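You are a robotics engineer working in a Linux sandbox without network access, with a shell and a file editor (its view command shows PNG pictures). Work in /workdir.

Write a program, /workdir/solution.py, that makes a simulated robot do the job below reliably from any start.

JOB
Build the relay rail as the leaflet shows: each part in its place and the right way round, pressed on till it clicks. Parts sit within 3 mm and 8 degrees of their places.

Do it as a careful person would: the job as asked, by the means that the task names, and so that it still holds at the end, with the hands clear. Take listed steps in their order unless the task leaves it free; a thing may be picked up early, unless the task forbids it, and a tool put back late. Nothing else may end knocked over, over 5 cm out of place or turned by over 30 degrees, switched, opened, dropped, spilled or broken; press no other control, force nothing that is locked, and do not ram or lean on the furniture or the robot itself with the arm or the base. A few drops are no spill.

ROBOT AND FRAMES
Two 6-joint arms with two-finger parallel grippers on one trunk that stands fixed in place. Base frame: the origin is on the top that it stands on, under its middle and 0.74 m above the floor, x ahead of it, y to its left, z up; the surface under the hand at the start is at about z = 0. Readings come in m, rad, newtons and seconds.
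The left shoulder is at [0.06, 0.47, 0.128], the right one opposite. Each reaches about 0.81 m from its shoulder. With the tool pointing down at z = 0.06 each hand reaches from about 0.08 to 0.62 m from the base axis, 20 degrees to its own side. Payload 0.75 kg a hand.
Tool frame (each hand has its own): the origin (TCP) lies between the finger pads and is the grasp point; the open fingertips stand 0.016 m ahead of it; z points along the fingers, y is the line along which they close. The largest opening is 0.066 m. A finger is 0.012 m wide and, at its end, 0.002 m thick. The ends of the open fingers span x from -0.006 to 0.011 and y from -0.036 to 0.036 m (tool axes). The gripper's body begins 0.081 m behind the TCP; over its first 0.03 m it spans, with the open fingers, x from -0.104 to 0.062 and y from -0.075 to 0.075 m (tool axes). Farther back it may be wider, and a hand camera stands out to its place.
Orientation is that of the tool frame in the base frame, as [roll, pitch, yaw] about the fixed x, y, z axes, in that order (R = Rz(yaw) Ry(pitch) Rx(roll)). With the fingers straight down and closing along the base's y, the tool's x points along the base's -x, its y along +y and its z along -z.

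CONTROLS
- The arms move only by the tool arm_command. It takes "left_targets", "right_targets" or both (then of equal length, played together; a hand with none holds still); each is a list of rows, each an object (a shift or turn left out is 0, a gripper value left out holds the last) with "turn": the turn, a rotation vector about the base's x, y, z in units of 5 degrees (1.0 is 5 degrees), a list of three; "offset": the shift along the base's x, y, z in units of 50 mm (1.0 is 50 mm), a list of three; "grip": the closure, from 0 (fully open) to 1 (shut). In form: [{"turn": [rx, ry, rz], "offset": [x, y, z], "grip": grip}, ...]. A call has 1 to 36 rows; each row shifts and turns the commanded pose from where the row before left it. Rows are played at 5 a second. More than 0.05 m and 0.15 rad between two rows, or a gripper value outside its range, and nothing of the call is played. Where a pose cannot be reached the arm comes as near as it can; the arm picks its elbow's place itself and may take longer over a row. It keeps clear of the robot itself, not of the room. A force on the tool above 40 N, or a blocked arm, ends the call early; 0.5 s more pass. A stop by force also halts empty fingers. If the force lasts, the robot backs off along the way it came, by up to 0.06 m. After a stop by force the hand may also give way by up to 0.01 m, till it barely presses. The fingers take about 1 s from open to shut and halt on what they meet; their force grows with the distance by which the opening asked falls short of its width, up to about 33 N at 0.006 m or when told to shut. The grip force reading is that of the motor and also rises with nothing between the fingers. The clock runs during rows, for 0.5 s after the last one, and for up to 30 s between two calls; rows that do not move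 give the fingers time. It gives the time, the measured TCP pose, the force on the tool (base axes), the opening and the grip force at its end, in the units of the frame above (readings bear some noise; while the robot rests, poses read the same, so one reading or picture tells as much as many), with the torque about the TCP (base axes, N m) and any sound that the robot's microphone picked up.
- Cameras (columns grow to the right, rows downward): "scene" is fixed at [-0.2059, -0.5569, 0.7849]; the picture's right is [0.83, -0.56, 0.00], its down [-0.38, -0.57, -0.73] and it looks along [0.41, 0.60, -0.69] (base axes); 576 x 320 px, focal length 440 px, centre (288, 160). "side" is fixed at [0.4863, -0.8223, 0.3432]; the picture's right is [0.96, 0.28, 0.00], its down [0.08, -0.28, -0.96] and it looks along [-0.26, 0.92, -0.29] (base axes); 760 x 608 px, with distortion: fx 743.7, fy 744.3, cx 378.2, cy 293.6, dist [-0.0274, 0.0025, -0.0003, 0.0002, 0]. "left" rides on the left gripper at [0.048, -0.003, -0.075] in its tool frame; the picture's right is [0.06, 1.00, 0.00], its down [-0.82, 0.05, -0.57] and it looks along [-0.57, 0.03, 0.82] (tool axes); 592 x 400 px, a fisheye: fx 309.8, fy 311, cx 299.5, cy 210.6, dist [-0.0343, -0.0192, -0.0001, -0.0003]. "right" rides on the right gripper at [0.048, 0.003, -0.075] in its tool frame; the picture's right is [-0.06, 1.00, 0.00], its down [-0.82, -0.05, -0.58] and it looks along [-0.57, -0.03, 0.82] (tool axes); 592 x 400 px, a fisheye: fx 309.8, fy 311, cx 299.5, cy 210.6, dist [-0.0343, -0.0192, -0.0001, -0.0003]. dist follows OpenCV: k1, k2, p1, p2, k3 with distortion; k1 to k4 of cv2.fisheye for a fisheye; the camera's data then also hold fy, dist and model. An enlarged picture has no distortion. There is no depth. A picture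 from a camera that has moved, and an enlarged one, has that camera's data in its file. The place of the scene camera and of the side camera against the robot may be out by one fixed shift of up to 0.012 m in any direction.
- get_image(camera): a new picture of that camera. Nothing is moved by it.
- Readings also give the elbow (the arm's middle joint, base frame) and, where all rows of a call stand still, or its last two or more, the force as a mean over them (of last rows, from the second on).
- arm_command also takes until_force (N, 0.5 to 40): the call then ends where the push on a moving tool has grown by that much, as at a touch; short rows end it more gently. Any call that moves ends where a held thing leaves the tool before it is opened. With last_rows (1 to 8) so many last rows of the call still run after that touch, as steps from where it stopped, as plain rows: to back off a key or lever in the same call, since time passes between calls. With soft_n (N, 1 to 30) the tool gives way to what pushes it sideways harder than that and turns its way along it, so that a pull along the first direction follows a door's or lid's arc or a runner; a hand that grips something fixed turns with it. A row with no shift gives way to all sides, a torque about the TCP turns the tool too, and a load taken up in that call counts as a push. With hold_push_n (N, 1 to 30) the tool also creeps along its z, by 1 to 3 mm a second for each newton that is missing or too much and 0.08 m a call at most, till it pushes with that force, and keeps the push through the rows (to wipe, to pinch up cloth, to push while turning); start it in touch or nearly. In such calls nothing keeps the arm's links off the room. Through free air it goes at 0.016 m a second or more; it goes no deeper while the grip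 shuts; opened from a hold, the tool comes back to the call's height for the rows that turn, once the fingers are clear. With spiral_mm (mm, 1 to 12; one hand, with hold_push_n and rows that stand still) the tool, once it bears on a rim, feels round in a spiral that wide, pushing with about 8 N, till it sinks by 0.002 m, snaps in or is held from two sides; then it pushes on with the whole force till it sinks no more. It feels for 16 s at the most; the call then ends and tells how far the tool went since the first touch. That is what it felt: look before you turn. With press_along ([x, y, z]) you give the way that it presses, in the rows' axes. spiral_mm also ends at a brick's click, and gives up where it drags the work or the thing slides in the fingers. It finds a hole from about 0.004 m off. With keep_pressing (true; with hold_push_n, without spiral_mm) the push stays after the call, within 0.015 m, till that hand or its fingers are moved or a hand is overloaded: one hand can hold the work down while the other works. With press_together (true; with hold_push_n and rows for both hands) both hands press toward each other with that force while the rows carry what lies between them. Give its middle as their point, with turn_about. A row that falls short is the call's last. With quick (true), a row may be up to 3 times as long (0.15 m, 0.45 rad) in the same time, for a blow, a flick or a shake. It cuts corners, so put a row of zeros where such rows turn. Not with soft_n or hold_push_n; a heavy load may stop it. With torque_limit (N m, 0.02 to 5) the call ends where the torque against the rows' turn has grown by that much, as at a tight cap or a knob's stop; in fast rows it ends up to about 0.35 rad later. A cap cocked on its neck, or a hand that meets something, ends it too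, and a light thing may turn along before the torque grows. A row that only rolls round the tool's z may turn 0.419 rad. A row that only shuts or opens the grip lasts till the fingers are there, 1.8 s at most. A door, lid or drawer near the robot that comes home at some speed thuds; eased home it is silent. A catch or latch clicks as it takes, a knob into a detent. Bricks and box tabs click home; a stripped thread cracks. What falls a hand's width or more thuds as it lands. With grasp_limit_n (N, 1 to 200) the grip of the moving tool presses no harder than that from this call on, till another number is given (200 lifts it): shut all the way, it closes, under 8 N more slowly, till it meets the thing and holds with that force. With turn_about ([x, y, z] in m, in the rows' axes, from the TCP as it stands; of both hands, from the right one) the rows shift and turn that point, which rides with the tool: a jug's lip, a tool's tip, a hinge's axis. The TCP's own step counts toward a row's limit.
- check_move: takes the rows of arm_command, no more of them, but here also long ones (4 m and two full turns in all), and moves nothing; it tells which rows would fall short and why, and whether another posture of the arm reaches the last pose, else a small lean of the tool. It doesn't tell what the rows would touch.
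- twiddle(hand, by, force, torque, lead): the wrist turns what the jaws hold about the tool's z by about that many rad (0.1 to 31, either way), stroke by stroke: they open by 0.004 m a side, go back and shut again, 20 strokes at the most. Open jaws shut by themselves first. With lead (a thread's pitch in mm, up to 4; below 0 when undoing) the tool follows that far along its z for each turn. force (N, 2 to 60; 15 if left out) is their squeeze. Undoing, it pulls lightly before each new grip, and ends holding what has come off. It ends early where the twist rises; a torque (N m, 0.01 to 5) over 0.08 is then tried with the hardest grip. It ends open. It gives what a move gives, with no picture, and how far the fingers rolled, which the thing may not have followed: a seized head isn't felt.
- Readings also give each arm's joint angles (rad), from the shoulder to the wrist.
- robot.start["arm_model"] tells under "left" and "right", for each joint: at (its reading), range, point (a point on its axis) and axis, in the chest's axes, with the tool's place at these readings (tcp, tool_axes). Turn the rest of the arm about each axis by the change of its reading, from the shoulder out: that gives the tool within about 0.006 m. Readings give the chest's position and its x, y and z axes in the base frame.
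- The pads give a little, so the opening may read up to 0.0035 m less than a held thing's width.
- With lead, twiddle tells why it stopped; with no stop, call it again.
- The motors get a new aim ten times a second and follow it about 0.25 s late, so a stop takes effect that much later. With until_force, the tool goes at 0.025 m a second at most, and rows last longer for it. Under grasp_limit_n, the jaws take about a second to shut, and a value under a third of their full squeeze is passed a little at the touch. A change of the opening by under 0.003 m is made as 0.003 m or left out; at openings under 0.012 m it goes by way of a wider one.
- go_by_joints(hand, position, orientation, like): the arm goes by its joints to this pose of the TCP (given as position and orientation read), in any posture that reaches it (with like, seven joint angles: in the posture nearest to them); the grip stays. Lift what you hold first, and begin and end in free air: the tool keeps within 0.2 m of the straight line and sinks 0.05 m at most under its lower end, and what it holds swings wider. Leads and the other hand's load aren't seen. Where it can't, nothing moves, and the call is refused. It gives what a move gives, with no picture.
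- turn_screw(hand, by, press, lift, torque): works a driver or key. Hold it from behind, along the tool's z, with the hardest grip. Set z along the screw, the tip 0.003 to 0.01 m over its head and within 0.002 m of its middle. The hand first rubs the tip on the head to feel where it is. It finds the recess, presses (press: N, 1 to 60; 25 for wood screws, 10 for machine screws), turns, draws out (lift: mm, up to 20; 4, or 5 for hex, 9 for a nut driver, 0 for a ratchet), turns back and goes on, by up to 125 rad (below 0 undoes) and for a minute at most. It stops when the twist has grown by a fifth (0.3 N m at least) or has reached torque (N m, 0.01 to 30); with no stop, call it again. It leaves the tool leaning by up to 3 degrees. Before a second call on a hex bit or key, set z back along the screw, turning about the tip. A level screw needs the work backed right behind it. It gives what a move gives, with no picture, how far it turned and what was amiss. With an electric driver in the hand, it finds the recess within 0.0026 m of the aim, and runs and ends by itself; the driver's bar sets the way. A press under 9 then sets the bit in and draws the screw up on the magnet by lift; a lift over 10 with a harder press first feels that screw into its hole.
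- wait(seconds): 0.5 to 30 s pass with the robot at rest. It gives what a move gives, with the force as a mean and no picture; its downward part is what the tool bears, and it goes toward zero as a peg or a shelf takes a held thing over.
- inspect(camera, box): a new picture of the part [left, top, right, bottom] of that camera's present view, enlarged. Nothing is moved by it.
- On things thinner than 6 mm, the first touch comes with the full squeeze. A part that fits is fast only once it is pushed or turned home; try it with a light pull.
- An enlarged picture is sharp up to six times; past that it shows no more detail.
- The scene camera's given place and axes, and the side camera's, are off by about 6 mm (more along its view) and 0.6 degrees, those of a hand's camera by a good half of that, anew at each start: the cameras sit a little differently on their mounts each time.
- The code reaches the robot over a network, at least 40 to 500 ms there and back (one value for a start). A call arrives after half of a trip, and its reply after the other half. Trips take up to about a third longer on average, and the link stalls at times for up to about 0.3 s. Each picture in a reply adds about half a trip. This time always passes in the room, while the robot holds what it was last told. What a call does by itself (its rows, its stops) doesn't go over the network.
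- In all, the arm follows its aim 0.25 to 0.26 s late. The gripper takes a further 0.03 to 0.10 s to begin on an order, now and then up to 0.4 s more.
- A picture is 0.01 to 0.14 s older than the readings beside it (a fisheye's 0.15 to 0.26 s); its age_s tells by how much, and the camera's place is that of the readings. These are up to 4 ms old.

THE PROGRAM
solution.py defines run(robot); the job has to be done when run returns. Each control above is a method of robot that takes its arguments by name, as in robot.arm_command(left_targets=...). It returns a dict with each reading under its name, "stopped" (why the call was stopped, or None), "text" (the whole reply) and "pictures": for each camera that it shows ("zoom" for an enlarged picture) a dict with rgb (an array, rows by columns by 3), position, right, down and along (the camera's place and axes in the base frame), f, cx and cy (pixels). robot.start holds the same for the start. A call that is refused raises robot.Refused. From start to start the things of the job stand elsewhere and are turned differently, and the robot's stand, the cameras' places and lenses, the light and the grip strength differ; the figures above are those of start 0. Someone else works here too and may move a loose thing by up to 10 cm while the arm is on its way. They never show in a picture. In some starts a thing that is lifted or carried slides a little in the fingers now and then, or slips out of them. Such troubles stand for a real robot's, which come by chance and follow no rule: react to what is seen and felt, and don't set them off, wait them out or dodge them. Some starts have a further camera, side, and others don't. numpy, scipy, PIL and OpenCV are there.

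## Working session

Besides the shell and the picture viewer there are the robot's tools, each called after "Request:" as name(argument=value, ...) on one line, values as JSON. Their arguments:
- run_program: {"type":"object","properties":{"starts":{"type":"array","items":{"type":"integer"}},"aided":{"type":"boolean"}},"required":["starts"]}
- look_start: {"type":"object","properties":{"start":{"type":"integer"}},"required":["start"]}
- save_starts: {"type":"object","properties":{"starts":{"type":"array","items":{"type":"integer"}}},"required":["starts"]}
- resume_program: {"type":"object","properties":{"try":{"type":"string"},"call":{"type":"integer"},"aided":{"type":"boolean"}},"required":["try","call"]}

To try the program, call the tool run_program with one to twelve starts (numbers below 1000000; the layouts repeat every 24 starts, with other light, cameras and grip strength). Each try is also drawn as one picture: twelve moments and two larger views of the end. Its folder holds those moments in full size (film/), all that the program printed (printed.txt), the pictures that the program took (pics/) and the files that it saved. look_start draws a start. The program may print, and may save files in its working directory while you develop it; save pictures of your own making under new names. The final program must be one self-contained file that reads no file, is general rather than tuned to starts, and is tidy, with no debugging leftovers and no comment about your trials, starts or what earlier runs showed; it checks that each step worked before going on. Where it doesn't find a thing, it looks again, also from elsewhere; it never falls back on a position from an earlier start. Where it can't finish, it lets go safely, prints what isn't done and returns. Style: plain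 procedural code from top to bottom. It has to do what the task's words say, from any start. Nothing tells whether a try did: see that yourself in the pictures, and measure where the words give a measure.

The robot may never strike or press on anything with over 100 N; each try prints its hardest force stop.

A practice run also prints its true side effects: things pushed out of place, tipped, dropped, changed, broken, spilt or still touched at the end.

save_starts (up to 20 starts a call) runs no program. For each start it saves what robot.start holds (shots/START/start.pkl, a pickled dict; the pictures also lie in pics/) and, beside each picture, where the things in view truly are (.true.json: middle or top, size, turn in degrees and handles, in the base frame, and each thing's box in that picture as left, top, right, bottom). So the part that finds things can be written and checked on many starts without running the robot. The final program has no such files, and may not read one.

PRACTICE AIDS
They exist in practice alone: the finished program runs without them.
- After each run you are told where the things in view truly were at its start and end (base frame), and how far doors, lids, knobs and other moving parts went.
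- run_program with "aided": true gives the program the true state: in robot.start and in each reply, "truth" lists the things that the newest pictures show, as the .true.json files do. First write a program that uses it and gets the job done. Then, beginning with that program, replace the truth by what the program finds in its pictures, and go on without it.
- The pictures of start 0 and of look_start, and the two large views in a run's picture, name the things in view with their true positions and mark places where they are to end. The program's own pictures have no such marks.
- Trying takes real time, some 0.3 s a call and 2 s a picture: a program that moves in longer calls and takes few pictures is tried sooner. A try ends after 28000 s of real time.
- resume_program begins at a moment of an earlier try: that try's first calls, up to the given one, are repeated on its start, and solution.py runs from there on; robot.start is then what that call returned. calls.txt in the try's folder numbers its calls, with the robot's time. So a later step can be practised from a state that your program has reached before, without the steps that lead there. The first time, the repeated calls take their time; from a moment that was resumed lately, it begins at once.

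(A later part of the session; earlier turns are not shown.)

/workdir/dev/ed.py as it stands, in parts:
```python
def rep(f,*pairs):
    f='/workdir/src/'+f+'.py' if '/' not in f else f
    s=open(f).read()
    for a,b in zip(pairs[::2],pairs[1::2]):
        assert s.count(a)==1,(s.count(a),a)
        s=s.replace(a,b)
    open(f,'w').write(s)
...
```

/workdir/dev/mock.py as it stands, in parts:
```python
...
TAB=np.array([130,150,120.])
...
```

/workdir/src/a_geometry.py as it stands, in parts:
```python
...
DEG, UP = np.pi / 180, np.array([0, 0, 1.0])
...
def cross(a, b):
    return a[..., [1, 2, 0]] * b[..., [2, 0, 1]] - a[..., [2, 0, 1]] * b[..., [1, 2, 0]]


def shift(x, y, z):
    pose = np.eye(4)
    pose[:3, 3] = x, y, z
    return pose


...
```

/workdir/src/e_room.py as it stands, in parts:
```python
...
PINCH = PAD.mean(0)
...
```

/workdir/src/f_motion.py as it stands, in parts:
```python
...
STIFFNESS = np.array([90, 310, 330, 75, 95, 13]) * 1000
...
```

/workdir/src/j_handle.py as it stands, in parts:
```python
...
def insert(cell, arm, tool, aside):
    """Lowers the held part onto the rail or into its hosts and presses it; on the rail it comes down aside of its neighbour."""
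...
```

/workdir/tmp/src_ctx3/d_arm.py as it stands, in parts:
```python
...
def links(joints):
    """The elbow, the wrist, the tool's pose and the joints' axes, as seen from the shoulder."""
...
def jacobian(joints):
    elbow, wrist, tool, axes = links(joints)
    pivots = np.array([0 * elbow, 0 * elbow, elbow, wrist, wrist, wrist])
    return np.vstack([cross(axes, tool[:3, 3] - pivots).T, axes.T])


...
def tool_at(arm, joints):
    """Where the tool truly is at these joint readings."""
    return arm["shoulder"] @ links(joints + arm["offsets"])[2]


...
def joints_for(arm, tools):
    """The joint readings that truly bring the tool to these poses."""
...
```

```bash
cd /workdir && cat src/j_handle.py; cat dev/mock.py dev/rec.py dev/build.py dev/ed.py
```

```text
# ---------------------------------------------------------------- handling

def measure(cell, arm, part):
    """Looks closely at a loose part and round it. Returns whether it lies about where it was thought to."""
    shape, point, before = part["shape"], middle_of(part), part["pose"]
    options = (180, [radius_of(part) + 14, 120], 2 + (part["tries"] > 2), before[:3, 2] if shape["sign"] else None)
    views = look_round(cell, arm, point, *options) or look_round(cell, partner(cell, arm), point, *options)
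    if not views:
        return True
    close, screens = [toned(view) for view in views[::2]], screens_near(cell, point, part)
    score, pose = laid(cell, shape, before, close, 5, screens)
    if part["hosts"] or score < 0.55:
        fresh = highest(best_pose(cell, shape, point, close[::way], True, screens) for way in (1, -1))
        score, pose = fresh if fresh[0] > score + 0.02 else (score, pose)
    log("measure", part["name"], score, dd(pose, before, shape), "gap", footing(cell, shape, pose), pose[2, :3])  # DEV
    [save_view(view, [(shape, pose)], "measure%d" % k) for k, view in enumerate(close)]  # DEV
    part["pose"] = right_way(shape, pose, close, screens)
    if score < 0.85 * GOOD_ENOUGH:
        lose(part, point)
    take_in(cell, views[1::2])
    return part["pose"] is not None and np.linalg.norm(middle_of(part) - point) < 14


def watch(cell, arm, probes):
    """Brings the other arm's camera to where it sees these points past this hand. Returns the arms that see them."""
    other, tool = partner(cell, arm), tool_of(arm)
    items = cell["fixtures"] + bodies(cell) + room_for(cell, other)[2:3]
    items += [block(carry(tool, corners)) for corners in HOUSINGS + finger_hulls(arm["opening"])]
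    screens = stack_planes([planes for item in items for planes in item["solids"][:2]])
    for distance in (240, 340):
        joints, ways = viewpoints(cell, other, probes.mean(0), distance, (0.55, 0.8, 1.05))
        masked = np.array([hidden(screens, probes, probes.mean(0) - distance * way).mean() for way in ways])
        costs = 8 * masked + 3 * (ways @ tool[:3, :3] @ SIGHT) ** 2 + 0.1 * strain(joints) + 0.5 * cell["dice"].random(len(ways))
        if any(travel(cell, other, joints[best], opening=66, rest=2) for best in np.argsort(costs)[:4] if masked[best] < 0.7):
            return [arm, other]
    return [arm]


def assembly_near(cell, point, but):
    """The edges of the plate and the mounted parts round a point, as one shape."""
    items = [(PLATE, np.eye(4))] + [(part["shape"], part["pose"]) for part in mounted(cell) if part is not but]
    whole = {key: np.concatenate([shape[key] @ pose[:3, :3].T for shape, pose in items]) for key in ("tangent", "wings", "normals")}
    whole.update({key: np.concatenate([shape[key] for shape, _ in items]) for key in ("bevel", "sides")})
    whole["edge"] = np.vstack([carry(pose, shape["edge"]) for shape, pose in items])
    near = np.linalg.norm((whole["edge"] - point)[:, :2], axis=1) < 70
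    solids = stack_planes([planes for shape, pose in items for planes in placed(shape["opaque"], pose)])
    return {key: values[near] for key, values in whole.items()} | {"middle": point, "opaque": solids}


def rail_views(cell, arms, part, pose):
    """Views of a part at or over its place, each set right by the plate and the mounted parts in it."""
    point, views = (carry(pose, part["shape"]["middle"]) + part["place"][:3, 3]) / 2, []
    assembly, screens = assembly_near(cell, point, part), screens_near(cell, point, part, [body(part["shape"], pose)])
    for arm in arms:
        view = toned(snap(cell, arm, point, 62))
        error, score, _ = fit_pose(assembly, np.eye(4), [dict(view, slack=0.01)], 3, (np.eye(4), belief(UP, 2, 2, 0.4, 0.4)), screens)
        log("register", score, dd(error, np.eye(4), assembly))  # DEV
        views.append(dict(view, pose=inverse(error) @ view["pose"], slack=0.3) if score > 0.25 else view)
    return views


def refit(cell, part, pose, views, weight, doubt=4):
    """Fits a part that is believed to be at a pose."""
    screens = screens_near(cell, carry(pose, part["shape"]["middle"]), part)
    score, found = judge(part["shape"], pose, views, doubt, screens, (pose, weight))
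    log("refit", part["name"], score, dd(found, pose, part["shape"]))  # DEV
    return score, found


def take(cell, part, move):
    """Grips a part and lifts it. Returns whether it is in the hand."""
    arm, grasp, opening = move["arm"], move["grasp"], move["width"] + move["slack"]
    hover = joints_for(arm, shift(0, 0, HOVER) @ part["pose"] @ grasp)
    if not (park(cell, partner(cell, arm)) and travel(cell, arm, hover, opening=opening, rest=2)):
        return False
    views = [toned(snap(cell, arm, middle_of(part), radius_of(part) + 12))]
    suited, shown = colour_score(part["shape"], part["pose"], views, screens_near(cell, middle_of(part), part))
    score, pose = refit(cell, part, part["pose"], views, belief(UP, 1, 1.5, 3, 1.5))
    log("colour", suited, shown)  # DEV
    save_view(views[0], [(part["shape"], pose)], "take")  # DEV
    if suited < 0.5 and shown > 0.5 and score < GOOD_ENOUGH:
        return False
    part["pose"] = pose if score > 0.25 else part["pose"]
    steer(cell, arm, part["pose"] @ grasp, (15 * UP, 5 * UP), 1.2)
    step, closing = difference(inverse(part["pose"]) @ tool_of(arm), grasp), grasp[:3, 1]
    if np.linalg.norm(step[:3]) < 4.5:
        grip(cell, arm, 0)
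        log("take", step[:3], "width", move["width"], arm["opening"])  # DEV
        if abs(arm["opening"] + 0.9 - move["width"]) < 2.4:
            step = np.r_[step[:3] - closing * (step[:3] @ closing), closing * (step[3:] @ closing)]
            arm.update(part=part, hold=inverse(nudged(grasp, step)))
        else:
            grip(cell, arm, max(opening, arm["opening"] + 5))
    rise(cell, arm, HOVER)
    return arm["part"] is part


def check_hold(cell, arm, views):
    """Finds how the part sits in the fingers, where it may have slid or swung. Returns whether the views tell."""
    tool, part, shape = tool_of(arm), arm["part"], arm["part"]["shape"]
    screens = screens_near(cell, tool[:3, 3], part)
    fits = [refit(cell, part, tool @ arm["hold"], views, belief(tool[:3, 1], 1.5, 2, 4, 1.5))]
    for angle, drop in ((0, 0), (0, 7), (-12, 0), (12, 0), (-26, 0), (26, 0)):
        swung = shift(0, 0, -drop) @ tool @ shift(*PINCH) @ turn(0, angle * DEG, 0) @ shift(*-PINCH) @ arm["hold"]
        prior = (swung, belief(tool[:3, 1], 1.5, 10, 20, 2))
        score, pose = judge(shape, fit_pose(shape, swung, views, 9, prior, screens)[0], views, 3, screens, prior)
        fits.append((score - 0.04, pose))
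    score, pose = highest(fits)
    log("hold", score, dd(pose, tool @ arm["hold"], shape))  # DEV
    [save_view(view, [(shape, pose)] + [(h["shape"], h["pose"], (0, 255, 255)) for h in part["hosts"] if h["done"]], "hold%d" % k) for k, view in enumerate(views)]  # DEV
    if score > 0.2:
        arm["hold"] = inverse(tool) @ right_way(shape, pose, views, screens)
    return score > 0.2


def let_go(cell, arm, slack):
    part, arm["part"] = arm["part"], None
    if part:
        part["pose"] = tool_of(arm) @ arm["hold"]
        grip(cell, arm, arm["opening"] + 1 + slack)
    rise(cell, arm, HOVER)


def put_down(cell, arm, rest=None):
    """Puts the held part on the table, at the rest if that still suits the way in which it is held."""
    part = arm["part"]
    for _ in range(4):
        if arm["part"] and (rest is None or held_cost(cell, arm, rest, 12) >= NEVER):
            rest = rest_for_held(cell, arm)
        if not arm["part"] or rest is None:
            break
        if travel(cell, arm, joints_for(arm, shift(0, 0, HOVER) @ rest @ inverse(arm["hold"])), rest=2):
            point = carry(tool_of(arm) @ arm["hold"], part["shape"]["middle"])
            check_hold(cell, arm, [toned(snap(cell, arm, point, radius_of(part) + 12))])
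            if held_cost(cell, arm, rest, 12) < NEVER:
                steer(cell, arm, shift(0, 0, -1) @ rest @ inverse(arm["hold"]), (14 * UP, 4 * UP), 3, 1)
                return let_go(cell, arm, 12)
        rest = None
    if arm["part"]:
        drop = carry(tool_of(arm) @ arm["hold"], part["shape"]["corners"])[:, 2].min()
        steer(cell, arm, shift(0, 0, -drop) @ tool_of(arm), np.arange(drop - 5, 0, -5)[:, None] * UP, 3, 1)
    return let_go(cell, arm, 12)


def height_over(arm, tool):
    return carry(tool_of(arm) - tool, PINCH)[2]


def press(cell, arm, tool, rim, forces):
    """Bears down toward a pose, harder and harder till there is a click, then eases off without lifting.

    It gives up early where the hand stays higher than the rim. Returns whether it got below that.
    """
    clicks, part = cell["clicks"], arm["part"]
    for force in forces:
        height, arm["goal"] = height_over(arm, tool), arm["joints"]
        if cell["clicks"] > clicks or height < -5 or (height > rim and force > 10) or arm["part"] is not part:
            break
        aim = nudged(tool_of(arm), 0.6 * difference(shift(0, 0, height - 1.5) @ tool, tool_of(arm)))
        played = drive(cell, arm, [joints_for(arm, aim)], force=force)
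        log("press", force, dd(tool_of(arm) @ shift(*PINCH), tool @ shift(*PINCH)), LAST[0][arm["name"] + "_ft_force"])  # DEV
        if not played:
            break
    sunk, arm["goal"] = height_over(arm, tool) < rim or cell["clicks"] > clicks, arm["joints"]
    if arm["in_step"]:
        drive(cell, arm, [arm["joints"]], force=4)
    return sunk


def insert(cell, arm, tool, aside):
    """Lowers the held part onto the rail or into its hosts and presses it; on the rail it comes down aside of its neighbour."""
    depth = arm["part"]["depth"]
    if not steer(cell, arm, shift(aside, 0, depth + 2.5) @ tool, (9 * UP, 3.5 * UP), [0.6, 0.6, 2.5], 5):
        return False
    for height in [depth - 3, 2] if depth > 7 else [1.5]:
        arm["goal"] = arm["joints"]
        if not glide(cell, arm, shift(aside, 0, height) @ tool, 3):
            return False
        log("down", dd(tool_of(arm) @ shift(*PINCH), tool @ shift(*PINCH)))  # DEV
    if aside:
        steer(cell, arm, shift(0.3, 0, 1.8) @ tool, (), [0.8, 2, 3], 2)
    return arm["in_step"] and press(cell, arm, tool, depth - 1.5, range(3, 32, 3))


def examine(cell, eyes, part, lift):
    """Looks whether a part sits in its place the right way round, no higher than lift, and marks it so."""
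    shape, seat = part["shape"], seat_of(part)
    views = rail_views(cell, eyes, part, seat)
    score, pose = highest(refit(cell, part, shift(0, 0, z) @ seat, views, belief(UP, 4, 4, 8, 8)) for z in (0, 4))
    pose = right_way(shape, pose, views, screens_near(cell, seat[:3, 3], part))
    [save_view(view, [(shape, pose)], "done%d" % k) for k, view in enumerate(views)]  # DEV
    miss = carry(pose - part["place"], shape["middle"])
    part["done"] = bool(score > 0.15 and np.linalg.norm(miss[:2]) < 2.6 and miss[2] < lift and apart(pose, seat)[1] < 7 * DEG)
    part["pose"] = shift(miss[0], miss[1] / 2, 0) @ part["place"] if part["done"] else pose
    log("EXAMINE", part["name"], part["done"], score, miss, "clicks", cell["clicks"], len(mounted(cell)))  # DEV
    return part["done"]


def mount(cell, arm, part):
    """Brings the held part to its place, looks at both with two cameras, and presses it in; it stays in the hand if that fails."""
    last_on_rail = not part["hosts"] and not cell["parts"][part["number"] + 1]["done"]
    aside, misses = 3.5 * last_on_rail, 0
    for _ in range(6):
        cost, extra = min(((held_cost(cell, arm, seat_of(part) @ extra, 5), extra) for extra in turns_of(part["shape"])),
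                          key=lambda choice: choice[0])
        hover, hold = shift(4 * aside, 0, part["depth"] + 20) @ seat_of(part) @ extra, arm["hold"]
        log("mount cost", cost)  # DEV
        if cost >= NEVER or misses > 2 or not arm["part"] or not travel(cell, arm, joints_for(arm, hover @ inverse(hold)), rest=2):
            return
        probes = [carry(hover, part["shape"]["hulls"][0]), carry(part["place"], box(20, 30, 2) + (part["depth"] + 4) * UP)]
        eyes = watch(cell, arm, np.vstack(probes))
        views = rail_views(cell, eyes, part, tool_of(arm) @ hold)
        if not check_hold(cell, arm, views):
            misses += 1
        elif all(np.less(apart(inverse(arm["hold"]), inverse(hold)), (6, 8 * DEG))):
            for host in part["hosts"]:
                host["pose"] = refit(cell, host, host["pose"], views, belief(UP, 0.1, 0.4, 0.5, 0.1))[1]
            chance = unit(cell["dice"].normal(size=2)) * 0.7 * misses
            if insert(cell, arm, shift(*chance, 0) @ seat_of(part) @ extra @ inverse(arm["hold"]), aside) or not arm["part"]:
                let_go(cell, arm, 6)
                cell["suspect"] = carry(part["place"], part["shape"]["middle"])
                examine(cell, eyes, part, part["depth"] - 1.5)
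                return
            misses += 1
            rise(cell, arm, 20)
        park(cell, partner(cell, arm))


def push_home(cell, part):
    """Presses on top of a part that sits in its place, with the fingertips, and looks whether it is down."""
    top = part["place"] @ shift(0, -5 * ("socket" in part["name"]), part["shape"]["size"][2])
    opening, choices = 33 * (part["name"] == "fuse terminal"), []
    for arm, yaw, lean in itertools.product(cell["arms"], range(0, 360, 180 if opening else 90), (0, -20, 20)):
        tool = top @ turn(0, 0, yaw * DEG) @ turn(0, (180 + lean) * DEG, 0) @ shift(-PINCH[0], 0, -FINGER[0, 0])
        cost = strain(joints_for(arm, tool)) + crowding(cell["fixtures"] + bodies(cell, part), tool, opening + 1, 0) + abs(lean) / 4
        choices.append((cost + 2 * cell["dice"].random(), arm, tool))
    cost, arm, tool = min(choices, key=lambda choice: choice[0])
    hover = joints_for(arm, shift(0, 0, HOVER) @ tool)
    log("PUSH", part["name"], arm["name"], cost)  # DEV
    if cost < NEVER and park(cell, partner(cell, arm)) and travel(cell, arm, hover, opening=60, rest=4):
        eyes = watch(cell, arm, carry(top, box(*part["shape"]["size"][:2], 2) + 2 * UP))
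        if examine(cell, eyes, part, part["depth"] - 1.5):
            grip(cell, arm, opening)
            steer(cell, arm, shift(0, 0, 4) @ tool, (14 * UP, 6 * UP), [0.8, 0.8, 4], 3)
            press(cell, arm, tool, 12, range(4, 32, 3))
            rise(cell, arm, HOVER)
            travel(cell, arm, hover, opening=60, rest=5)
            examine(cell, eyes, part, 2.0)


def make_fast(cell):
    """Presses on the mounted parts round the last doubtful spot, till each of them has been heard to click."""
    def distance(part):
        return np.linalg.norm(middle_of(part) - cell["suspect"])

    for part in sorted((part for part in mounted(cell) if distance(part) < 60), key=distance)[:6]:
        if cell["clicks"] < len(mounted(cell)):
            push_home(cell, part)
    cell["clicks"] = len(mounted(cell))
"""mock.py RUN/cpN.pkl [trouble] : kinematic stand-in to catch code errors"""
import sys;sys.path.insert(0,"/workdir/dev")
import lib
from lib import *
import copy
src=load_cp(sys.argv[1]);TROUBLE=float(sys.argv[2]) if len(sys.argv)>2 else 0;rng=np.random.default_rng(int(sys.argv[3]) if len(sys.argv)>3 else 0)
lib.PLAY*=0;lib.DROOP*=0;LOG=open('/workdir/tmp/mock_%s.txt'%sys.argv[1].split('/')[0],'w');lib.LAST=[None]
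lib.log=lambda *a:print(*[round(float(x),2) if isinstance(x,(float,np.floating)) else x for x in a],file=LOG,flush=True);lib.checkpoint=lambda c:0
TAB=np.array([130,150,120.])
def rgb_of(c,sh):
    t=RANGES[c].mean(1)+[0,0,sh] if c>2 else np.array([.1,0,-.8])
    return np.clip((np.exp(t@np.linalg.inv(TONE))*1.18-.18)*TAB,0,255).tolist()
def faces(S):
    if 'F' not in S:
        S['F']=[]
        for h in S['hulls'][len(S['hulls'])-len(S['opaque']):]:
            P=planes_of(h);t=S['tint'][np.abs(outside_by(P[None],S['face'])[:,0])<.05];t=t[t>2];col=np.bincount(t).argmax() if len(t) else COLOUR['black']
            S['F'].append([(p[:3],h[np.abs(h@p[:3]+p[3])<.02],col) for p in P])
        if S['sign']: x,y,z=S['sign'];S['F'].append([(UP,box(x+3,(y[0]-2,y[1]+2),(z,z)),COLOUR['navy'])])
    return S['F']
class Mock:
    class Refused(Exception): pass
    def __init__(s):
        s.arms={a['name']:dict(copy.deepcopy({k:v for k,v in a.items() if k!='part'}),held=None) for a in src['arms']}
        s.parts=[dict(p,clicked=p['done']) for p in src['parts']];s.n=0
        for a in s.arms.values(): a['cmd']=links(a['joints'])[2]
    def reply(s,heard='',stopped=None):
        r={'stopped':stopped,'heard':heard};s.n+=1
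        for n,a in s.arms.items():
            T=links(a['joints'])[2];r.update({n+'_position':(T[:3,3]+a['origin'])/1000,n+'_orientation':Rot.from_matrix(T[:3,:3]).as_euler('xyz'),n+'_joint angles':np.insert(a['joints']*SIGNS[n],2,0),n+'_opening':a['opening']/1000,n+'_ft_force':0})
        lib.LAST[0]=r;return r
    def scatter(s,p):
        for _ in range(999):
            P=shift(*(p['pose'][:2,3]+rng.normal(size=2)*40),0)@turn(0,0,rng.random()*6)@turn(0,np.pi/2,0);P[2,3]=p['shape']['size'][0]/2
            if gaps(src['fixtures']+[body(q['shape'],q['pose']) for q in s.parts if q is not p],carry(P,p['shape']['face'])+UP*2)>1: break
        p['pose']=P;lib.log('### moved',p['name'])
    def go_by_joints(s,hand,position,**k):
        a=s.arms[hand];a['cmd']=links(a['joints'])[2];return s.arm_command(**{hand+'_targets':[{'offset':[0,0,.3]}]})
    def arm_command(s,**k):
        (n,rows),=k.items();a=s.arms[n[:-8]];heard='';assert 0<len(rows)<37;json.dumps(rows)
        for row in rows:
            a['cmd']=nudged(a['cmd'],np.r_[np.array(row.get('offset',[0,0,0]))*50,np.array(row.get('turn',[0,0,0]))*5*DEG]);T=a['shoulder']@a['cmd']
            T=tool_at(a,joints_for(dict(a,offsets=0),shift(*rng.normal(size=3)*.3)@T));p=a['held']
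            if p:
                P=T@a['hold'];seat=min((q['place'] for q in s.parts if q['name']==p['name']),key=lambda x:np.linalg.norm((x-P)[:2,3]));floor=-carry(P,p['shape']['corners'])[:,2].min()
                if np.abs((P-seat)[:2,3]).max()<6:
                    floor=(seat-P)[2,3]+1.3*(not p['clicked'])
                    if floor>8+30*(p.get('hard',0)) and not p['clicked']: p['clicked']=True;heard='snap';floor-=1.3
                T=shift(0,0,max(floor,0))@T;p['pose']=T@a['hold']
            else:
                for q in s.parts:
                    tip=carry(inverse(q['pose'])@T,[3.5,0,16]);d=q['shape']['size'][2]-tip[2]
                    if d>0 and np.abs(tip[:2]).max()<7 and q['pose'][2,2]>.9 and (a['opening']<1 or abs(a['opening']-33)<.01):
                        T=shift(0,0,d)@T
                        if d>8 and not q['clicked']: q['clicked']=True;heard='snap';q['pose']=shift(0,0,-1.3)@q['pose']
            a['joints']=joints_for(a,T)
            if 'grip' in row:
                o=66*(1-row['grip'])
                if o>a['opening']: a['held']=None
                elif not p:
                    for q in s.parts:
                        if outside_by(placed(q['shape']['solids'],q['pose']),carry(T,PINCH)[None]).min()<1.5:
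                            ax=np.abs((inverse(q['pose'])@T)[:3,1]).argmax();w=np.ptp(q['shape']['hulls'][0] if ax<2 else q['shape']['corners'],axis=0)[ax]-1
                            if o<w<a['opening']: o=w;a['held']=q;a['hold']=inverse(T)@q['pose'];q['hard']=rng.random()<TROUBLE
                a['opening']=o
            elif p and len(rows)>8 and rng.random()<TROUBLE/20:
                if rng.random()<.5: a['hold']=shift(*PINCH)@turn(0,rng.normal()*.25,0)@shift(0,0,2)@shift(*-PINCH)@a['hold'];lib.log('### slid')
                else: a['held']=None;a['opening']=0;s.scatter(p);a['cmd']=links(a['joints'])[2];return s.reply('thud','left the tool')
        if rng.random()<TROUBLE/40:
            L=[q for q in s.parts if not q['clicked'] and abs(q['pose'][1,3])>25 and all(b['held'] is not q for b in s.arms.values())]
            if L: s.scatter(L[0])
        return s.reply(heard)
    def inspect(s,camera,box):
        a=s.arms[camera];L=a['lens'];json.dumps(box);b=np.array(box,float);assert b.min()>=0 and b[2]<=592 and b[3]<=400
        c=(np.array([b[[0,1]],b[[2,3]],b[[0,3]],b[[2,1]]])-[L['cx'],L['cy']])/L['f'];r=np.linalg.norm(c,axis=1)[:,None];c=c/r*np.tan(np.minimum(r,1.1));f=592/np.ptp(c,axis=0).max();ce=296-(c.min(0)+c.max(0))/2*f
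        v={'pose':tool_of(a)@a['mount'],'focal':f,'centre':ce-.5};eye=v['pose'][:3,3];im=np.zeros((592,592,3),np.uint8)+TAB.astype(np.uint8)
        def poly(P,col): cv2.fillConvexPoly(im,cv2.convexHull(np.clip(pixels_of(v,P)*16,-2e5,2e5).astype(np.int32)),col,cv2.LINE_8,4)
        def show(S,P,order=True):
            e=carry(inverse(P),eye);F=faces(S)
            if order: F=sorted(F,key=lambda so:np.vstack([f[1] for f in so])[:,2].mean()*np.sign(e[2]-S['middle'][2]))
            for so in F:
                for n,pts,col in so:
                    if (e-pts[0])@n>0: poly(carry(P,pts),rgb_of(col,(P[:3,:3]@n)@[.12,.2,.3]))
        show(PLATE,np.eye(4),False);poly(lib.box(260,(-59,-52),(8,8)),rgb_of(COLOUR['yellow'],.3))
        for x in range(-125,126,25): poly(lib.box((x-7.5,x+7.5),5,(9,9)),rgb_of(0,0))
        for x,w in FIELDS:
            for y in(-1,1): cv2.polylines(im,[(pixels_of(v,np.array([[x-w/2,y*19,8],[x-w/2,y*45,8],[x+w/2,y*45,8],[x+w/2,y*19,8]]))*16).astype(np.int32)],False,(40,40,40),1,cv2.LINE_AA,4)
        show(HOLDER,np.eye(4))
        for p in sorted(s.parts,key=lambda p:-np.linalg.norm((middle_of(p)-eye)[:2])+999*(p['pose'][2,3]>30)): show(p['shape'],p['pose'])
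        r=s.reply();r['pictures']={'zoom':{'rgb':im,'f':f,'cx':ce[0],'cy':ce[1]}};return r
m=Mock();cell=load_cp(sys.argv[1]);cell['robot']=m
for a in cell['arms']: a['in_step']=False
lib.make_cell=lambda r:cell;lib.build=work;t=time.time()
run(m);print(sys.argv[1],'calls',m.n,'%.0fs'%(time.time()-t),'clicked',sum(p['clicked'] for p in m.parts),'tries',[p['tries'] for p in cell['parts']])
# dev wrapper: records every reply (rec.pkl, a stream of pickles) and logs to log.txt
import pickle as _pk, time as _tm, os as _os, traceback as _tb
np.set_printoptions(precision=2,suppress=True,linewidth=200)
_LOG=open('log.txt','w') if 'runs' in _os.getcwd() else None
_N=[0,0.0];LAST=[None]
def log(*a):
    print('[%d %.0f]'%tuple(_N),*[round(float(x),2) if isinstance(x,(float,np.floating)) else x for x in a],file=_LOG,flush=True)
class Rec:
    def __init__(s,r):
        s.r=r;s.start=r.start;s.Refused=r.Refused;s.f=open('rec.pkl','wb');_pk.dump(r.start,s.f)
    def __getattr__(s,n):
        def call(**k):
            out=getattr(s.r,n)(**k);_N[0]+=1;_N[1]=out.get('time_s',_N[1]);LAST[0]=out
            keep=dict(out);keep['pictures']={c:dict(p,rgb=cv2.imencode('.png',p['rgb'],[cv2.IMWRITE_PNG_COMPRESSION,1])[1]) for c,p in out.get('pictures',{}).items()}
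            _pk.dump((n,k,keep),s.f);s.f.flush()
            if n!='inspect' and n!='get_image':
                extra=[l for l in out['text'].split('\n') if not l.startswith(('left_','right_','time_s','chest','left joints allow','right joints allow','stops so far','stopped in'))]
                if extra or out['stopped']: log('REPLY',out['stopped'],extra)
            return out
        return call
_run=run
def run(robot):
    t=_tm.time();c=_tm.process_time()
    try: _run(Rec(robot))
    except Exception: log(_tb.format_exc());print(_tb.format_exc()[-90:])
    print('real %.0f cpu %.0f'%(_tm.time()-t,_tm.process_time()-c))
def checkpoint(cell,tag=''):
    c={k:v for k,v in cell.items() if k not in('robot','reply','found')};sh=[p.pop('shape') for p in cell['parts']]
    _pk.dump(c,open('cp%d.pkl'%_N[0],'wb'))
    for p,s in zip(cell['parts'],sh): p['shape']=s
    log('CHECKPOINT',tag)
def restore(robot,path):
    cell=_pk.load(open('/workdir/runs/'+path,'rb'));cell['robot']=robot;_N[0]=int(path.split('cp')[-1][:-4])
    for p in cell['parts']: p['shape']=SHAPES[p['name']]
    return cell
def save_view(view,items,name):
    im=(255*(view['rgb']/255)**.7).astype(np.uint8)
    for it in items:
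        for p in outline(it[0],it[1],view)['pixels']: cv2.circle(im,tuple(np.round(p*16).astype(int).tolist()),18,it[2] if len(it)>2 else (255,0,255),-1,cv2.LINE_AA,4)
    cv2.imwrite('v%04d_%s.jpg'%(_N[0],name.replace(' ','_')),im[...,::-1])
def side_zoom(cell,point,radius=45,name='side'):
    l,r=[a['shoulder'][:3,3] for a in cell['arms']];d=l-r;B=shift(*((l+r)/2*[1,1,0]))@turn(0,0,np.arctan2(d[1],d[0])-np.pi/2)@shift(-60,0,0)
    st=_pk.load(open('/workdir/shots/%d/start.pkl'%(int(_os.getcwd().split('start')[-1].split('_')[0])%24),'rb'))['pictures'];cam='side' if 'side' in st else 'scene';p=st[cam]
    L=carry(inverse(B@picture_pose(p)),point);u=L[:2]/L[2]*p['f']+[p['cx'],p['cy']];h=radius/L[2]*p['f']
    im=cell['robot'].inspect(camera=cam,box=[int(x) for x in np.r_[u-h,u+h]])['pictures']['zoom']['rgb']
    cv2.imwrite('v%04d_%s.jpg'%(_N[0],name),(255*(im[...,::-1]/255)**.7).astype(np.uint8))
def dd(a,b,S=None):
    m=np.eye(4) if S is None else shift(*S['middle'])
    return (difference(a@m,b@m)*[1,1,1,57.3,57.3,57.3]).round(1)
"""build.py [extra.py] : concatenates src/*.py (+ an experiment file) into solution.py"""
import glob,sys
s=''.join(open(f).read() for f in sorted(glob.glob('/workdir/src/*.py')))
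for f in sys.argv[1:]: s+='\n\n'+open(f).read()
open('/workdir/solution.py','w').write(s)
compile(s,'solution.py','exec')
print(len(s.splitlines()),'lines')
def rep(f,*pairs):
    f='/workdir/src/'+f+'.py' if '/' not in f else f
    s=open(f).read()
    for a,b in zip(pairs[::2],pairs[1::2]):
        assert s.count(a)==1,(s.count(a),a)
        s=s.replace(a,b)
    open(f,'w').write(s)
def fn(f,name,new):
    """replaces a whole top-level function (new='' deletes it)"""
    import re
    f='/workdir/src/'+f+'.py';s=open(f).read()
    m=re.search(r'^def %s\(.*?(?=\n\n\n|\Z)'%name,s,re.S|re.M);assert m,name
    t=s[:m.start()]+new.strip('\n')+s[m.end():] if new else s[:m.start()].rstrip('\n')+s[m.end():]
    open(f,'w').write(t.rstrip('\n')+'\n')
```

```bash
cd /workdir && head -90 tmp/mock_020_start24.txt | cut -c1-170
```

```text
measure end stop 0.82 [-0.2  0.5  1.1  0.   0.1 -0.1] gap [0.66] [ 0. -0.  1.]
gone 0.05 1
LOST line terminal [-192.83  -58.51    7.1 ]
gone 0.06 1
LOST line terminal [-253.12 -168.23    6.97]
PLAN end stop  1 ('left', -1, True, array([ 0.  ,  0.  , 27.09]), array([ 0., -0., -1.]))
refit end stop 0.58 [ 0.2 -0.2  0.  -0.1 -0.1  0. ]
colour 0.94 0.48
steer 0 [-0.  -0.5  0.1]
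steer 1 [0.3 0.4 0.2]
steer 2 [-0.3  0.6 -0.1]
take [ 0.36 -0.56 -0.07] width 10.0 9.0
mount cost 0.0
register 0.47 [-0.1 -0.   0.1 -0.1  0.1  0. ]
register 0.67 [ 0.4 -0.   0.3  0.   0.1 -0. ]
refit end stop 0.83 [-0.4 -0.6 -1.1 -0.  -0.4 -0.3]
hold 0.83 [-0.4 -0.6 -1.1 -0.  -0.4 -0.3]
steer 0 [-0.2  0.1 -0.1]
steer 1 [ 0.8 -0.3  0.4]
steer 2 [0.  0.4 0.1]
down [ 3.5 -0.4  1.5  0.   0.   0. ]
steer 0 [-0.3 -0.8 -0.3]
press 3 [-0.8 -0.2  1.5 -0.2  0.3 -0. ] 0
press 6 [-2.3 -1.   1.5 -0.4  0.7 -0. ] 0
press 9 [-3.8 -1.3  1.5 -0.7  1.2 -0. ] 0
press 12 [-5.7 -2.5 -8.1 -1.   1.7 -0. ] 0
register 0.4 [-0.1 -0.   0.2  0.   0.1 -0. ]
register 0.65 [ 0.4 -0.   0.2 -0.  -0.   0. ]
refit end stop 0.54 [-5.9 -2.7 -8.4 -1.3  3.2  0.3]
refit end stop 0.07 [-1.4 -2.  -2.7 -2.2  8.7  2. ]
EXAMINE end stop False 0.54 [-5.87 -2.66 -8.45] clicks 0 0
measure end stop 0.67 [-1.9 -0.  -0.7 -0.  -0.8 -0.1] gap [-3.88] [-0.04 -0.02  1.  ]
PLAN end stop  2 ('left', -3, True, array([ 0.  ,  0.  , 27.09]), array([ 0., -0., -1.]))
refit end stop 0.59 [ 0.2 -0.1  0.2  0.   0.1  0.1]
colour 0.93 0.47
steer 0 [-0.1  0.6 -0.1]
steer 1 [ 0.8 -0.9 -0.4]
steer 2 [-0.5  0.1  0.6]
take [-0.53  0.12  0.59] width 10.0 9.0
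mount cost 0.0
register 0.47 [-0.1 -0.   0.1 -0.1  0.1  0. ]
register 0.69 [ 0.4 -0.   0.3  0.   0.1 -0. ]
refit end stop 0.84 [ 0.4  0.1 -0.  -0.1 -0.3 -0.1]
hold 0.84 [ 0.4  0.1 -0.  -0.1 -0.3 -0.1]
steer 0 [ 0.2  0.1 -0.4]
steer 1 [-0.3 -0.6  0.3]
steer 2 [-0.5 -0.  -0.2]
down [ 3.3  0.3  1.5  0.  -0.  -0. ]
steer 0 [-0.4  0.2  0.4]
press 3 [-0.7 -0.8  1.4 -0.2  0.3 -0. ] 0
press 6 [-1.9 -2.   1.4 -0.4  0.7 -0. ] 0
press 9 [-3.9 -2.1  1.4 -0.7  1.2 -0. ] 0
press 12 [-5.6 -3.5 -8.5 -1.   1.7 -0. ] 0
register 0.42 [-0.1 -0.   0.3  0.   0.1  0. ]
register 0.64 [ 0.3 -0.   0.2  0.  -0.  -0. ]
refit end stop 0.57 [-5.4 -4.1 -8.7 -1.2  3.   0.4]
refit end stop 0.07 [-0.3 -3.7 -0.9  1.7 -0.3 -2.5]
EXAMINE end stop False 0.57 [-5.42 -4.1  -8.67] clicks 0 0
measure end stop 0.71 [-1.3 -0.  -0.7  0.  -0.5 -0.3] gap [-3.89] [-0.04 -0.02  1.  ]
PLAN end stop  3 ('left', -4, True, array([ 0.  ,  0.  , 27.09]), array([ 0.  ,  0.17, -0.98]))
refit end stop 0.57 [-0.1  0.3  0.2  0.3 -0.1  0. ]
colour 0.93 0.48
steer 0 [0.1 0.3 0.4]
steer 1 [-0.1 -1.  -0.2]
steer 2 [-0.2  0.   0.4]
take [-0.25  0.01  0.4 ] width 10.0 9.0
mount cost 0.05
register 0.48 [-0.1  0.1  0.3  0.1  0.  -0. ]
register 0.68 [ 0.4 -0.   0.3  0.   0.1 -0. ]
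refit end stop 0.8 [ 0.2 -0.3 -0.4 -0.3 -0.5  0.1]
hold 0.8 [ 0.2 -0.3 -0.4 -0.3 -0.5  0.1]
steer 0 [-0.4  0.3 -0.1]
steer 1 [ 0.3 -0.2 -0.7]
steer 2 [ 0.1  0.1 -0. ]
down [ 3.7  0.2  1.9 -0.  -0.  -0. ]
steer 0 [ 0.4 -0.5  0.1]
press 3 [-0.9 -0.4  1.5 -0.2  0.3  0. ] 0
press 6 [-2.4 -1.5  1.5 -0.6  0.8  0.1] 0
press 9 [-4.1 -2.1  1.5 -0.9  1.3  0.2] 0
press 12 [-6.1 -3.7 -9.  -1.3  1.8  0.2] 0
register 0.44 [-0.1  0.   0.3  0.   0.   0. ]
register 0.66 [ 0.3 -0.   0.2 -0.  -0.   0. ]
refit end stop 0.59 [-6.6 -3.6 -8.2 -1.6  3.3  0.1]
refit end stop 0.09 [-0.3 -2.7 -1.7 -1.8  7.6  0.8]
EXAMINE end stop False 0.59 [-6.63 -3.58 -8.21] clicks 0 0
measure end stop 0.73 [-1.9 -0.2 -0.8 -0.  -0.5  0. ] gap [-3.66] [-0.05 -0.03  1.  ]
PLAN end stop  4 ('left', -6, True, array([ 0.  ,  0.  , 27.09]), array([ 0.  ,  0.17, -0.98]))
refit end stop 0.58 [-0.   0.2  0.2  0.3 -0.  -0. ]
colour 0.94 0.48
steer 0 [ 0.4 -0.6  0.5]
```

```bash
cd /workdir && python - <<'E'
import sys;sys.path.insert(0,'dev')
from ed import *
rep('/workdir/dev/mock.py',"T=shift(0,0,max(floor,0))@T;p['pose']","T=give(a,T,max(floor,0));p['pose']","T=shift(0,0,d)@T\n","T=give(a,T,d)\n",
"class Mock:","""def give(a,T,d):
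    q=joints_for(a,T);J=jacobian(q+a['offsets']);w=J.T@np.r_[UP,cross(links(q+a['offsets'])[2][:3,:3]@PINCH,UP)];dq=w/STIFFNESS
    return tool_at(a,q+dq*d/(w@dq))
class Mock:""")
E
(timeout 560 python dev/mock.py 020_start24/cp110.pkl 2>&1 | tail -8) & (timeout 560 python dev/mock.py 020_start29/cp112.pkl 0.3 2>&1 | tail -8); wait
```

```text
Not mounted: line terminal, line terminal, fuse terminal, power supply, black socket, blue socket, grey socket, end stop, bridge, fuse carrier, red lamp, green lamp, yellow lamp, clear relay, orange relay, white relay
020_start24/cp110.pkl calls 718 35s clicked 3 tries [1, 2, 2, 0, 0, 0, 0, 0, 0, 0, 0, 0, 0, 0, 0, 0, 0, 0, 0]
Not mounted: line terminal, line terminal, fuse terminal, power supply, black socket, blue socket, grey socket, end stop, bridge, fuse carrier, red lamp, green lamp, yellow lamp, clear relay, orange relay, white relay
020_start29/cp112.pkl calls 1009 67s clicked 4 tries [7, 3, 2, 5, 0, 0, 0, 0, 0, 0, 0, 0, 0, 0, 0, 0, 0, 0, 0]
```

```bash
cd /workdir && python - <<'E'
import sys;sys.path.insert(0,'dev')
from ed import *
rep('/workdir/dev/mock.py',"for a in cell['arms']: a['in_step']=False","for a in cell['arms']: a['in_step']=False;a['casts']=[TAB/150]*9")
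E
python dev/build.py dev/rec.py
(timeout 400 python dev/mock.py 020_start24/cp110.pkl 2>&1 | tail -8) & (timeout 400 python dev/mock.py 020_start29/cp112.pkl 0.3 2>&1 | tail -8); wait
```

```text
2005 lines
All parts are mounted.
020_start24/cp110.pkl calls 868 104s clicked 19 tries [1, 2, 2, 2, 2, 2, 2, 1, 1, 1, 1, 1, 2, 2, 2, 3, 2, 2, 2]
Not mounted: bridge, fuse carrier, red lamp, green lamp, yellow lamp, clear relay, orange relay, white relay
020_start29/cp112.pkl calls 1428 117s clicked 11 tries [2, 2, 2, 3, 1, 3, 6, 2, 1, 4, 1, 3, 0, 1, 0, 1, 0, 0, 1]
```

```bash
cd /workdir && grep -n -E "PLAN|LOST|###|found|EXAMINE|PUSH" tmp/mock_020_start29.txt | tail -22 | cut -c1-150
```

```text
504:LOST grey socket [167.8  -31.78  93.05]
506:found grey socket 0.68 [228.33 -16.5   11.31] [-1.    0.   -0.01]
509:PLAN grey socket  2 ('right', 19, False, array([ 0.,  0., 30.]), array([ 0.77,  0.  , -0.64]))
524:PLAN grey socket  3 ('right', -3, True, array([ 0.,  0., 26.]), array([ 0.,  0., -1.]))
554:EXAMINE grey socket False 0.1 [ 0.87 -1.61 -0.3 ] clicks 9 9
557:PLAN grey socket  4 ('right', -7, True, array([ 0.,  0., 26.]), array([ 0.,  0., -1.]))
586:EXAMINE grey socket True 0.66 [-0.59 -0.12  0.3 ] clicks 10 10
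588:found green lamp 0.59 [-220.54   -3.63    5.55] [ 0. -1. -0.]
589:PLAN end stop  1 ('left', 8, True, array([-1.35,  0.  , 35.1 ]), array([-0.34,  0.  , -0.94]))
597:### slid
613:EXAMINE end stop True 0.73 [-0.09  0.22  0.52] clicks 11 11
615:PLAN bridge  1 ('left', 18, True, array([ 0. ,  2.5, 20. ]), array([ 0.  , -0.87, -0.5 ]))
623:### slid
635:PLAN bridge  2 ('right', 14, True, array([ 0.  ,  1.12, 20.  ]), array([ 0.  , -0.87, -0.5 ]))
664:EXAMINE bridge False 0.0 [1.79 2.49 1.55] clicks 11 11
666:LOST bridge [-68.01   2.49  70.05]
669:### moved fuse carrier
671:LOST fuse carrier [-417.22   99.16    6.33]
672:found fuse carrier 0.67 [-456.51   25.46    9.59] [-1.    0.03  0.01]
675:### moved fuse carrier
677:LOST fuse carrier [-456.51   25.46    9.59]
678:found fuse carrier 0.74 [-479.4   101.49    9.92] [-1.   -0.02  0.01]
```

Request:
run_program(starts=[24,43,29,26])

```text
start 24: the program ran to its end; ended at 2306 s after 1240 calls; force stops 0; side effects: none; picture: runs/021_start24/film.png
truly, at the start (base frame, m): end stop middle [0.198, 0.301, 0.021], turned -95.0 degrees; earth terminal middle [0.082, 0.091, 0.008], turned -105.0 degrees; neutral terminal middle [0.334, 0.183, 0.008], turned -103.0 degrees; line terminal middle [0.217, 0.193, 0.008], turned -110.0 degrees; line terminal middle [0.107, 0.254, 0.008], turned 138.0 degrees; fuse terminal middle [0.39, 0.286, 0.009], turned -159.0 degrees; rail power supply middle [0.109, -0.095, 0.018], turned -85.0 degrees; rail socket middle [0.309, -0.258, 0.016], turned 179.0 degrees; rail socket middle [0.217, -0.243, 0.016], turned 105.0 degrees; rail socket middle [0.36, -0.354, 0.01], turned -90.0 degrees; end stop middle [0.38, 0.389, 0.021], turned -69.0 degrees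; terminal bridge middle [0.189, -0.017, 0.005], turned -104.0 degrees; fuse carrier middle [0.311, 0.047, 0.016], turned 91.0 degrees; lamp module middle [0.363, 0.048, 0.005], turned 107.0 degrees; lamp module middle [0.243, 0.055, 0.013], turned -36.0 degrees; lamp module middle [0.278, -0.06, 0.014], turned 1.0 degrees
truly, at the end (base frame, m): end stop middle [0.275, 0.124, 0.032], turned 90.0 degrees; earth terminal middle [0.275, 0.111, 0.039], turned -90.0 degrees; neutral terminal middle [0.275, 0.094, 0.039], turned -90.0 degrees; line terminal middle [0.275, 0.062, 0.039], turned 90.0 degrees; line terminal middle [0.275, 0.078, 0.039], turned -90.0 degrees; fuse terminal middle [0.275, 0.044, 0.034], turned -90.0 degrees; rail power supply middle [0.275, 0.009, 0.041], turned -90.0 degrees; rail socket middle [0.275, -0.036, 0.027], turned -90.0 degrees; rail socket middle [0.275, -0.077, 0.027], turned -90.0 degrees; rail socket middle [0.275, -0.109, 0.027], turned -90.0 degrees; end stop middle [0.275, -0.124, 0.032], turned -90.0 degrees; terminal bridge middle [0.275, 0.07, 0.069], turned 91.0 degrees; fuse carrier middle [0.275, 0.044, 0.064], turned 90.0 degrees; lamp module middle [0.256, -0.035, 0.049], turned 90.0 degrees; lamp module middle [0.256, -0.077, 0.049], turned 90.0 degrees; lamp module middle [0.255, -0.109, 0.049], turned 90.0 degrees
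All parts are mounted.
real 1771 cpu 167

start 43: the program ran to its end; ended at 2448 s after 1446 calls; force stops 0; side effects: none; picture: runs/021_start43/film.png
truly, at the start (base frame, m): end stop middle [0.271, 0.45, 0.021], turned -93.0 degrees; earth terminal middle [0.446, 0.437, 0.008], turned 173.0 degrees; neutral terminal middle [0.437, 0.541, 0.008], turned 174.0 degrees; line terminal middle [0.135, 0.266, 0.008], turned 66.0 degrees; line terminal middle [0.34, 0.329, 0.008], turned -11.0 degrees; fuse terminal middle [0.269, 0.555, 0.009], turned 82.0 degrees; rail power supply middle [0.179, 0.075, 0.018], turned -172.0 degrees; rail socket middle [0.397, -0.235, 0.016], turned 44.0 degrees; rail socket middle [0.232, -0.148, 0.016], turned -6.0 degrees; rail socket middle [0.107, -0.026, 0.01], turned -56.0 degrees; end stop middle [0.277, 0.483, 0.021], turned -87.0 degrees; terminal bridge middle [0.148, 0.362, 0.005], turned -52.0 degrees; fuse carrier middle [0.347, 0.533, 0.008], turned 101.0 degrees; lamp module middle [0.277, -0.016, 0.014], turned -162.0 degrees; lamp module middle [0.347, 0.132, 0.009], turned -146.0 degrees; lamp module middle [0.431, 0.352, 0.005], turned 72.0 degrees
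truly, at the end (base frame, m): end stop middle [0.275, -0.024, 0.032], turned 90.0 degrees; earth terminal middle [0.275, 0.211, 0.039], turned -90.0 degrees; neutral terminal middle [0.275, 0.194, 0.039], turned -90.0 degrees; line terminal middle [0.275, 0.162, 0.039], turned -90.0 degrees; line terminal middle [0.275, 0.178, 0.039], turned 90.0 degrees; fuse terminal middle [0.275, 0.144, 0.034], turned -90.0 degrees; rail power supply middle [0.275, 0.109, 0.041], turned -90.0 degrees; rail socket middle [0.275, 0.064, 0.027], turned -90.0 degrees; rail socket middle [0.275, 0.023, 0.027], turned -90.0 degrees; rail socket middle [0.275, -0.009, 0.027], turned -90.0 degrees; end stop middle [0.275, 0.224, 0.032], turned 90.0 degrees; terminal bridge middle [0.148, 0.362, 0.005], turned -52.0 degrees; fuse carrier middle [0.347, 0.533, 0.008], turned 101.0 degrees; lamp module middle [0.082, 0.162, 0.005], turned 120.0 degrees; lamp module middle [0.347, 0.132, 0.009], turned -146.0 degrees; lamp module middle [0.431, 0.352, 0.005], turned 72.0 degrees
Not mounted: bridge, fuse carrier, red lamp, green lamp, yellow lamp, clear relay, orange relay, white relay
real 1770 cpu 206

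start 29: the program ran to its end; ended at 3535 s after 1821 calls; force stops 0; side effects: none; picture: runs/021_start29/film.png
truly, at the start (base frame, m): end stop middle [0.207, 0.313, 0.021], turned -58.0 degrees; earth terminal middle [0.359, 0.253, 0.008], turned 140.0 degrees; neutral terminal middle [0.502, 0.278, 0.008], turned 91.0 degrees; line terminal middle [0.35, 0.179, 0.028], turned 79.0 degrees; line terminal middle [0.23, 0.424, 0.008], turned -127.0 degrees; fuse terminal middle [0.147, 0.043, 0.009], turned -9.0 degrees; rail power supply middle [0.126, -0.074, 0.018], turned -71.0 degrees; rail socket middle [0.362, -0.321, 0.016], turned 17.0 degrees; rail socket middle [0.086, -0.318, 0.016], turned -38.0 degrees; rail socket middle [0.198, -0.195, 0.01], turned -79.0 degrees; end stop middle [0.324, 0.342, 0.021], turned -106.0 degrees; terminal bridge middle [0.452, 0.361, 0.005], turned 86.0 degrees; fuse carrier middle [0.375, 0.417, 0.008], turned 124.0 degrees; lamp module middle [0.246, -0.078, 0.013], turned -27.0 degrees; lamp module middle [0.272, 0.221, 0.005], turned 31.0 degrees; lamp module middle [0.363, 0.088, 0.005], turned 175.0 degrees
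truly, at the end (base frame, m): end stop middle [0.275, -0.124, 0.032], turned -90.0 degrees; earth terminal middle [0.275, 0.111, 0.039], turned 90.0 degrees; neutral terminal middle [0.275, 0.094, 0.039], turned 90.0 degrees; line terminal middle [0.275, 0.062, 0.039], turned 90.0 degrees; line terminal middle [0.275, 0.078, 0.039], turned -90.0 degrees; fuse terminal middle [0.275, 0.044, 0.034], turned -90.0 degrees; rail power supply middle [0.275, 0.009, 0.041], turned -90.0 degrees; rail socket middle [0.275, -0.036, 0.027], turned -90.0 degrees; rail socket middle [0.275, -0.077, 0.027], turned -90.0 degrees; rail socket middle [0.275, -0.109, 0.027], turned -90.0 degrees; end stop middle [0.275, 0.124, 0.032], turned -90.0 degrees; terminal bridge middle [0.275, 0.07, 0.069], turned 90.0 degrees; fuse carrier middle [0.275, 0.044, 0.064], turned 90.0 degrees; lamp module middle [0.255, -0.036, 0.05], turned 91.0 degrees; lamp module middle [0.255, -0.076, 0.05], turned 89.0 degrees; lamp module middle [0.256, -0.109, 0.049], turned 90.0 degrees
All parts are mounted.
real 2609 cpu 226

start 26: the program ran to its end; ended at 1481 s after 710 calls; force stops 0; side effects: none; picture: runs/021_start26/film.png
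truly, at the start (base frame, m): end stop middle [0.081, 0.217, 0.021], turned -89.0 degrees; earth terminal middle [0.219, 0.282, 0.008], turned -113.0 degrees; neutral terminal middle [0.104, 0.1, 0.008], turned -17.0 degrees; line terminal middle [0.431, 0.338, 0.008], turned -95.0 degrees; line terminal middle [0.308, 0.346, 0.008], turned -91.0 degrees; fuse terminal middle [0.108, 0.307, 0.009], turned -33.0 degrees; rail power supply middle [0.155, -0.162, 0.018], turned 70.0 degrees; rail socket middle [0.347, -0.307, 0.016], turned 69.0 degrees; rail socket middle [0.212, -0.331, 0.016], turned 95.0 degrees; rail socket middle [0.379, -0.207, 0.01], turned -89.0 degrees; end stop middle [0.277, 0.433, 0.021], turned -82.0 degrees; terminal bridge middle [0.302, -0.058, 0.005], turned 74.0 degrees; fuse carrier middle [0.183, 0.085, 0.016], turned 59.0 degrees; lamp module middle [0.257, -0.002, 0.013], turned 24.0 degrees; lamp module middle [0.31, -0.119, 0.005], turned 145.0 degrees; lamp module middle [0.375, 0.331, 0.005], turned -2.0 degrees
truly, at the end (base frame, m): end stop middle [0.081, 0.217, 0.021], turned -89.0 degrees; earth terminal middle [0.225, 0.161, 0.039], turned 91.0 degrees; neutral terminal middle [0.225, 0.144, 0.039], turned -89.0 degrees; line terminal middle [0.225, 0.128, 0.039], turned -90.0 degrees; line terminal middle [0.225, 0.112, 0.039], turned -90.0 degrees; fuse terminal middle [0.225, 0.094, 0.034], turned -90.0 degrees; rail power supply middle [0.225, 0.059, 0.041], turned -90.0 degrees; rail socket middle [0.347, -0.307, 0.016], turned 69.0 degrees; rail socket middle [0.212, -0.331, 0.016], turned 95.0 degrees; rail socket middle [0.379, -0.207, 0.01], turned -89.0 degrees; end stop middle [0.225, 0.174, 0.032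], turned -90.0 degrees; terminal bridge middle [0.303, -0.058, 0.005], turned 74.0 degrees; fuse carrier middle [0.033, 0.133, 0.008], turned 150.0 degrees; lamp module middle [0.259, 0.008, 0.013], turned 27.0 degrees; lamp module middle [0.31, -0.119, 0.005], turned 145.0 degrees; lamp module middle [0.375, 0.331, 0.005], turned -2.0 degrees
Not mounted: black socket, blue socket, grey socket, end stop, bridge, fuse carrier, red lamp, green lamp, yellow lamp, clear relay, orange relay, white relay
real 1143 cpu 184
```

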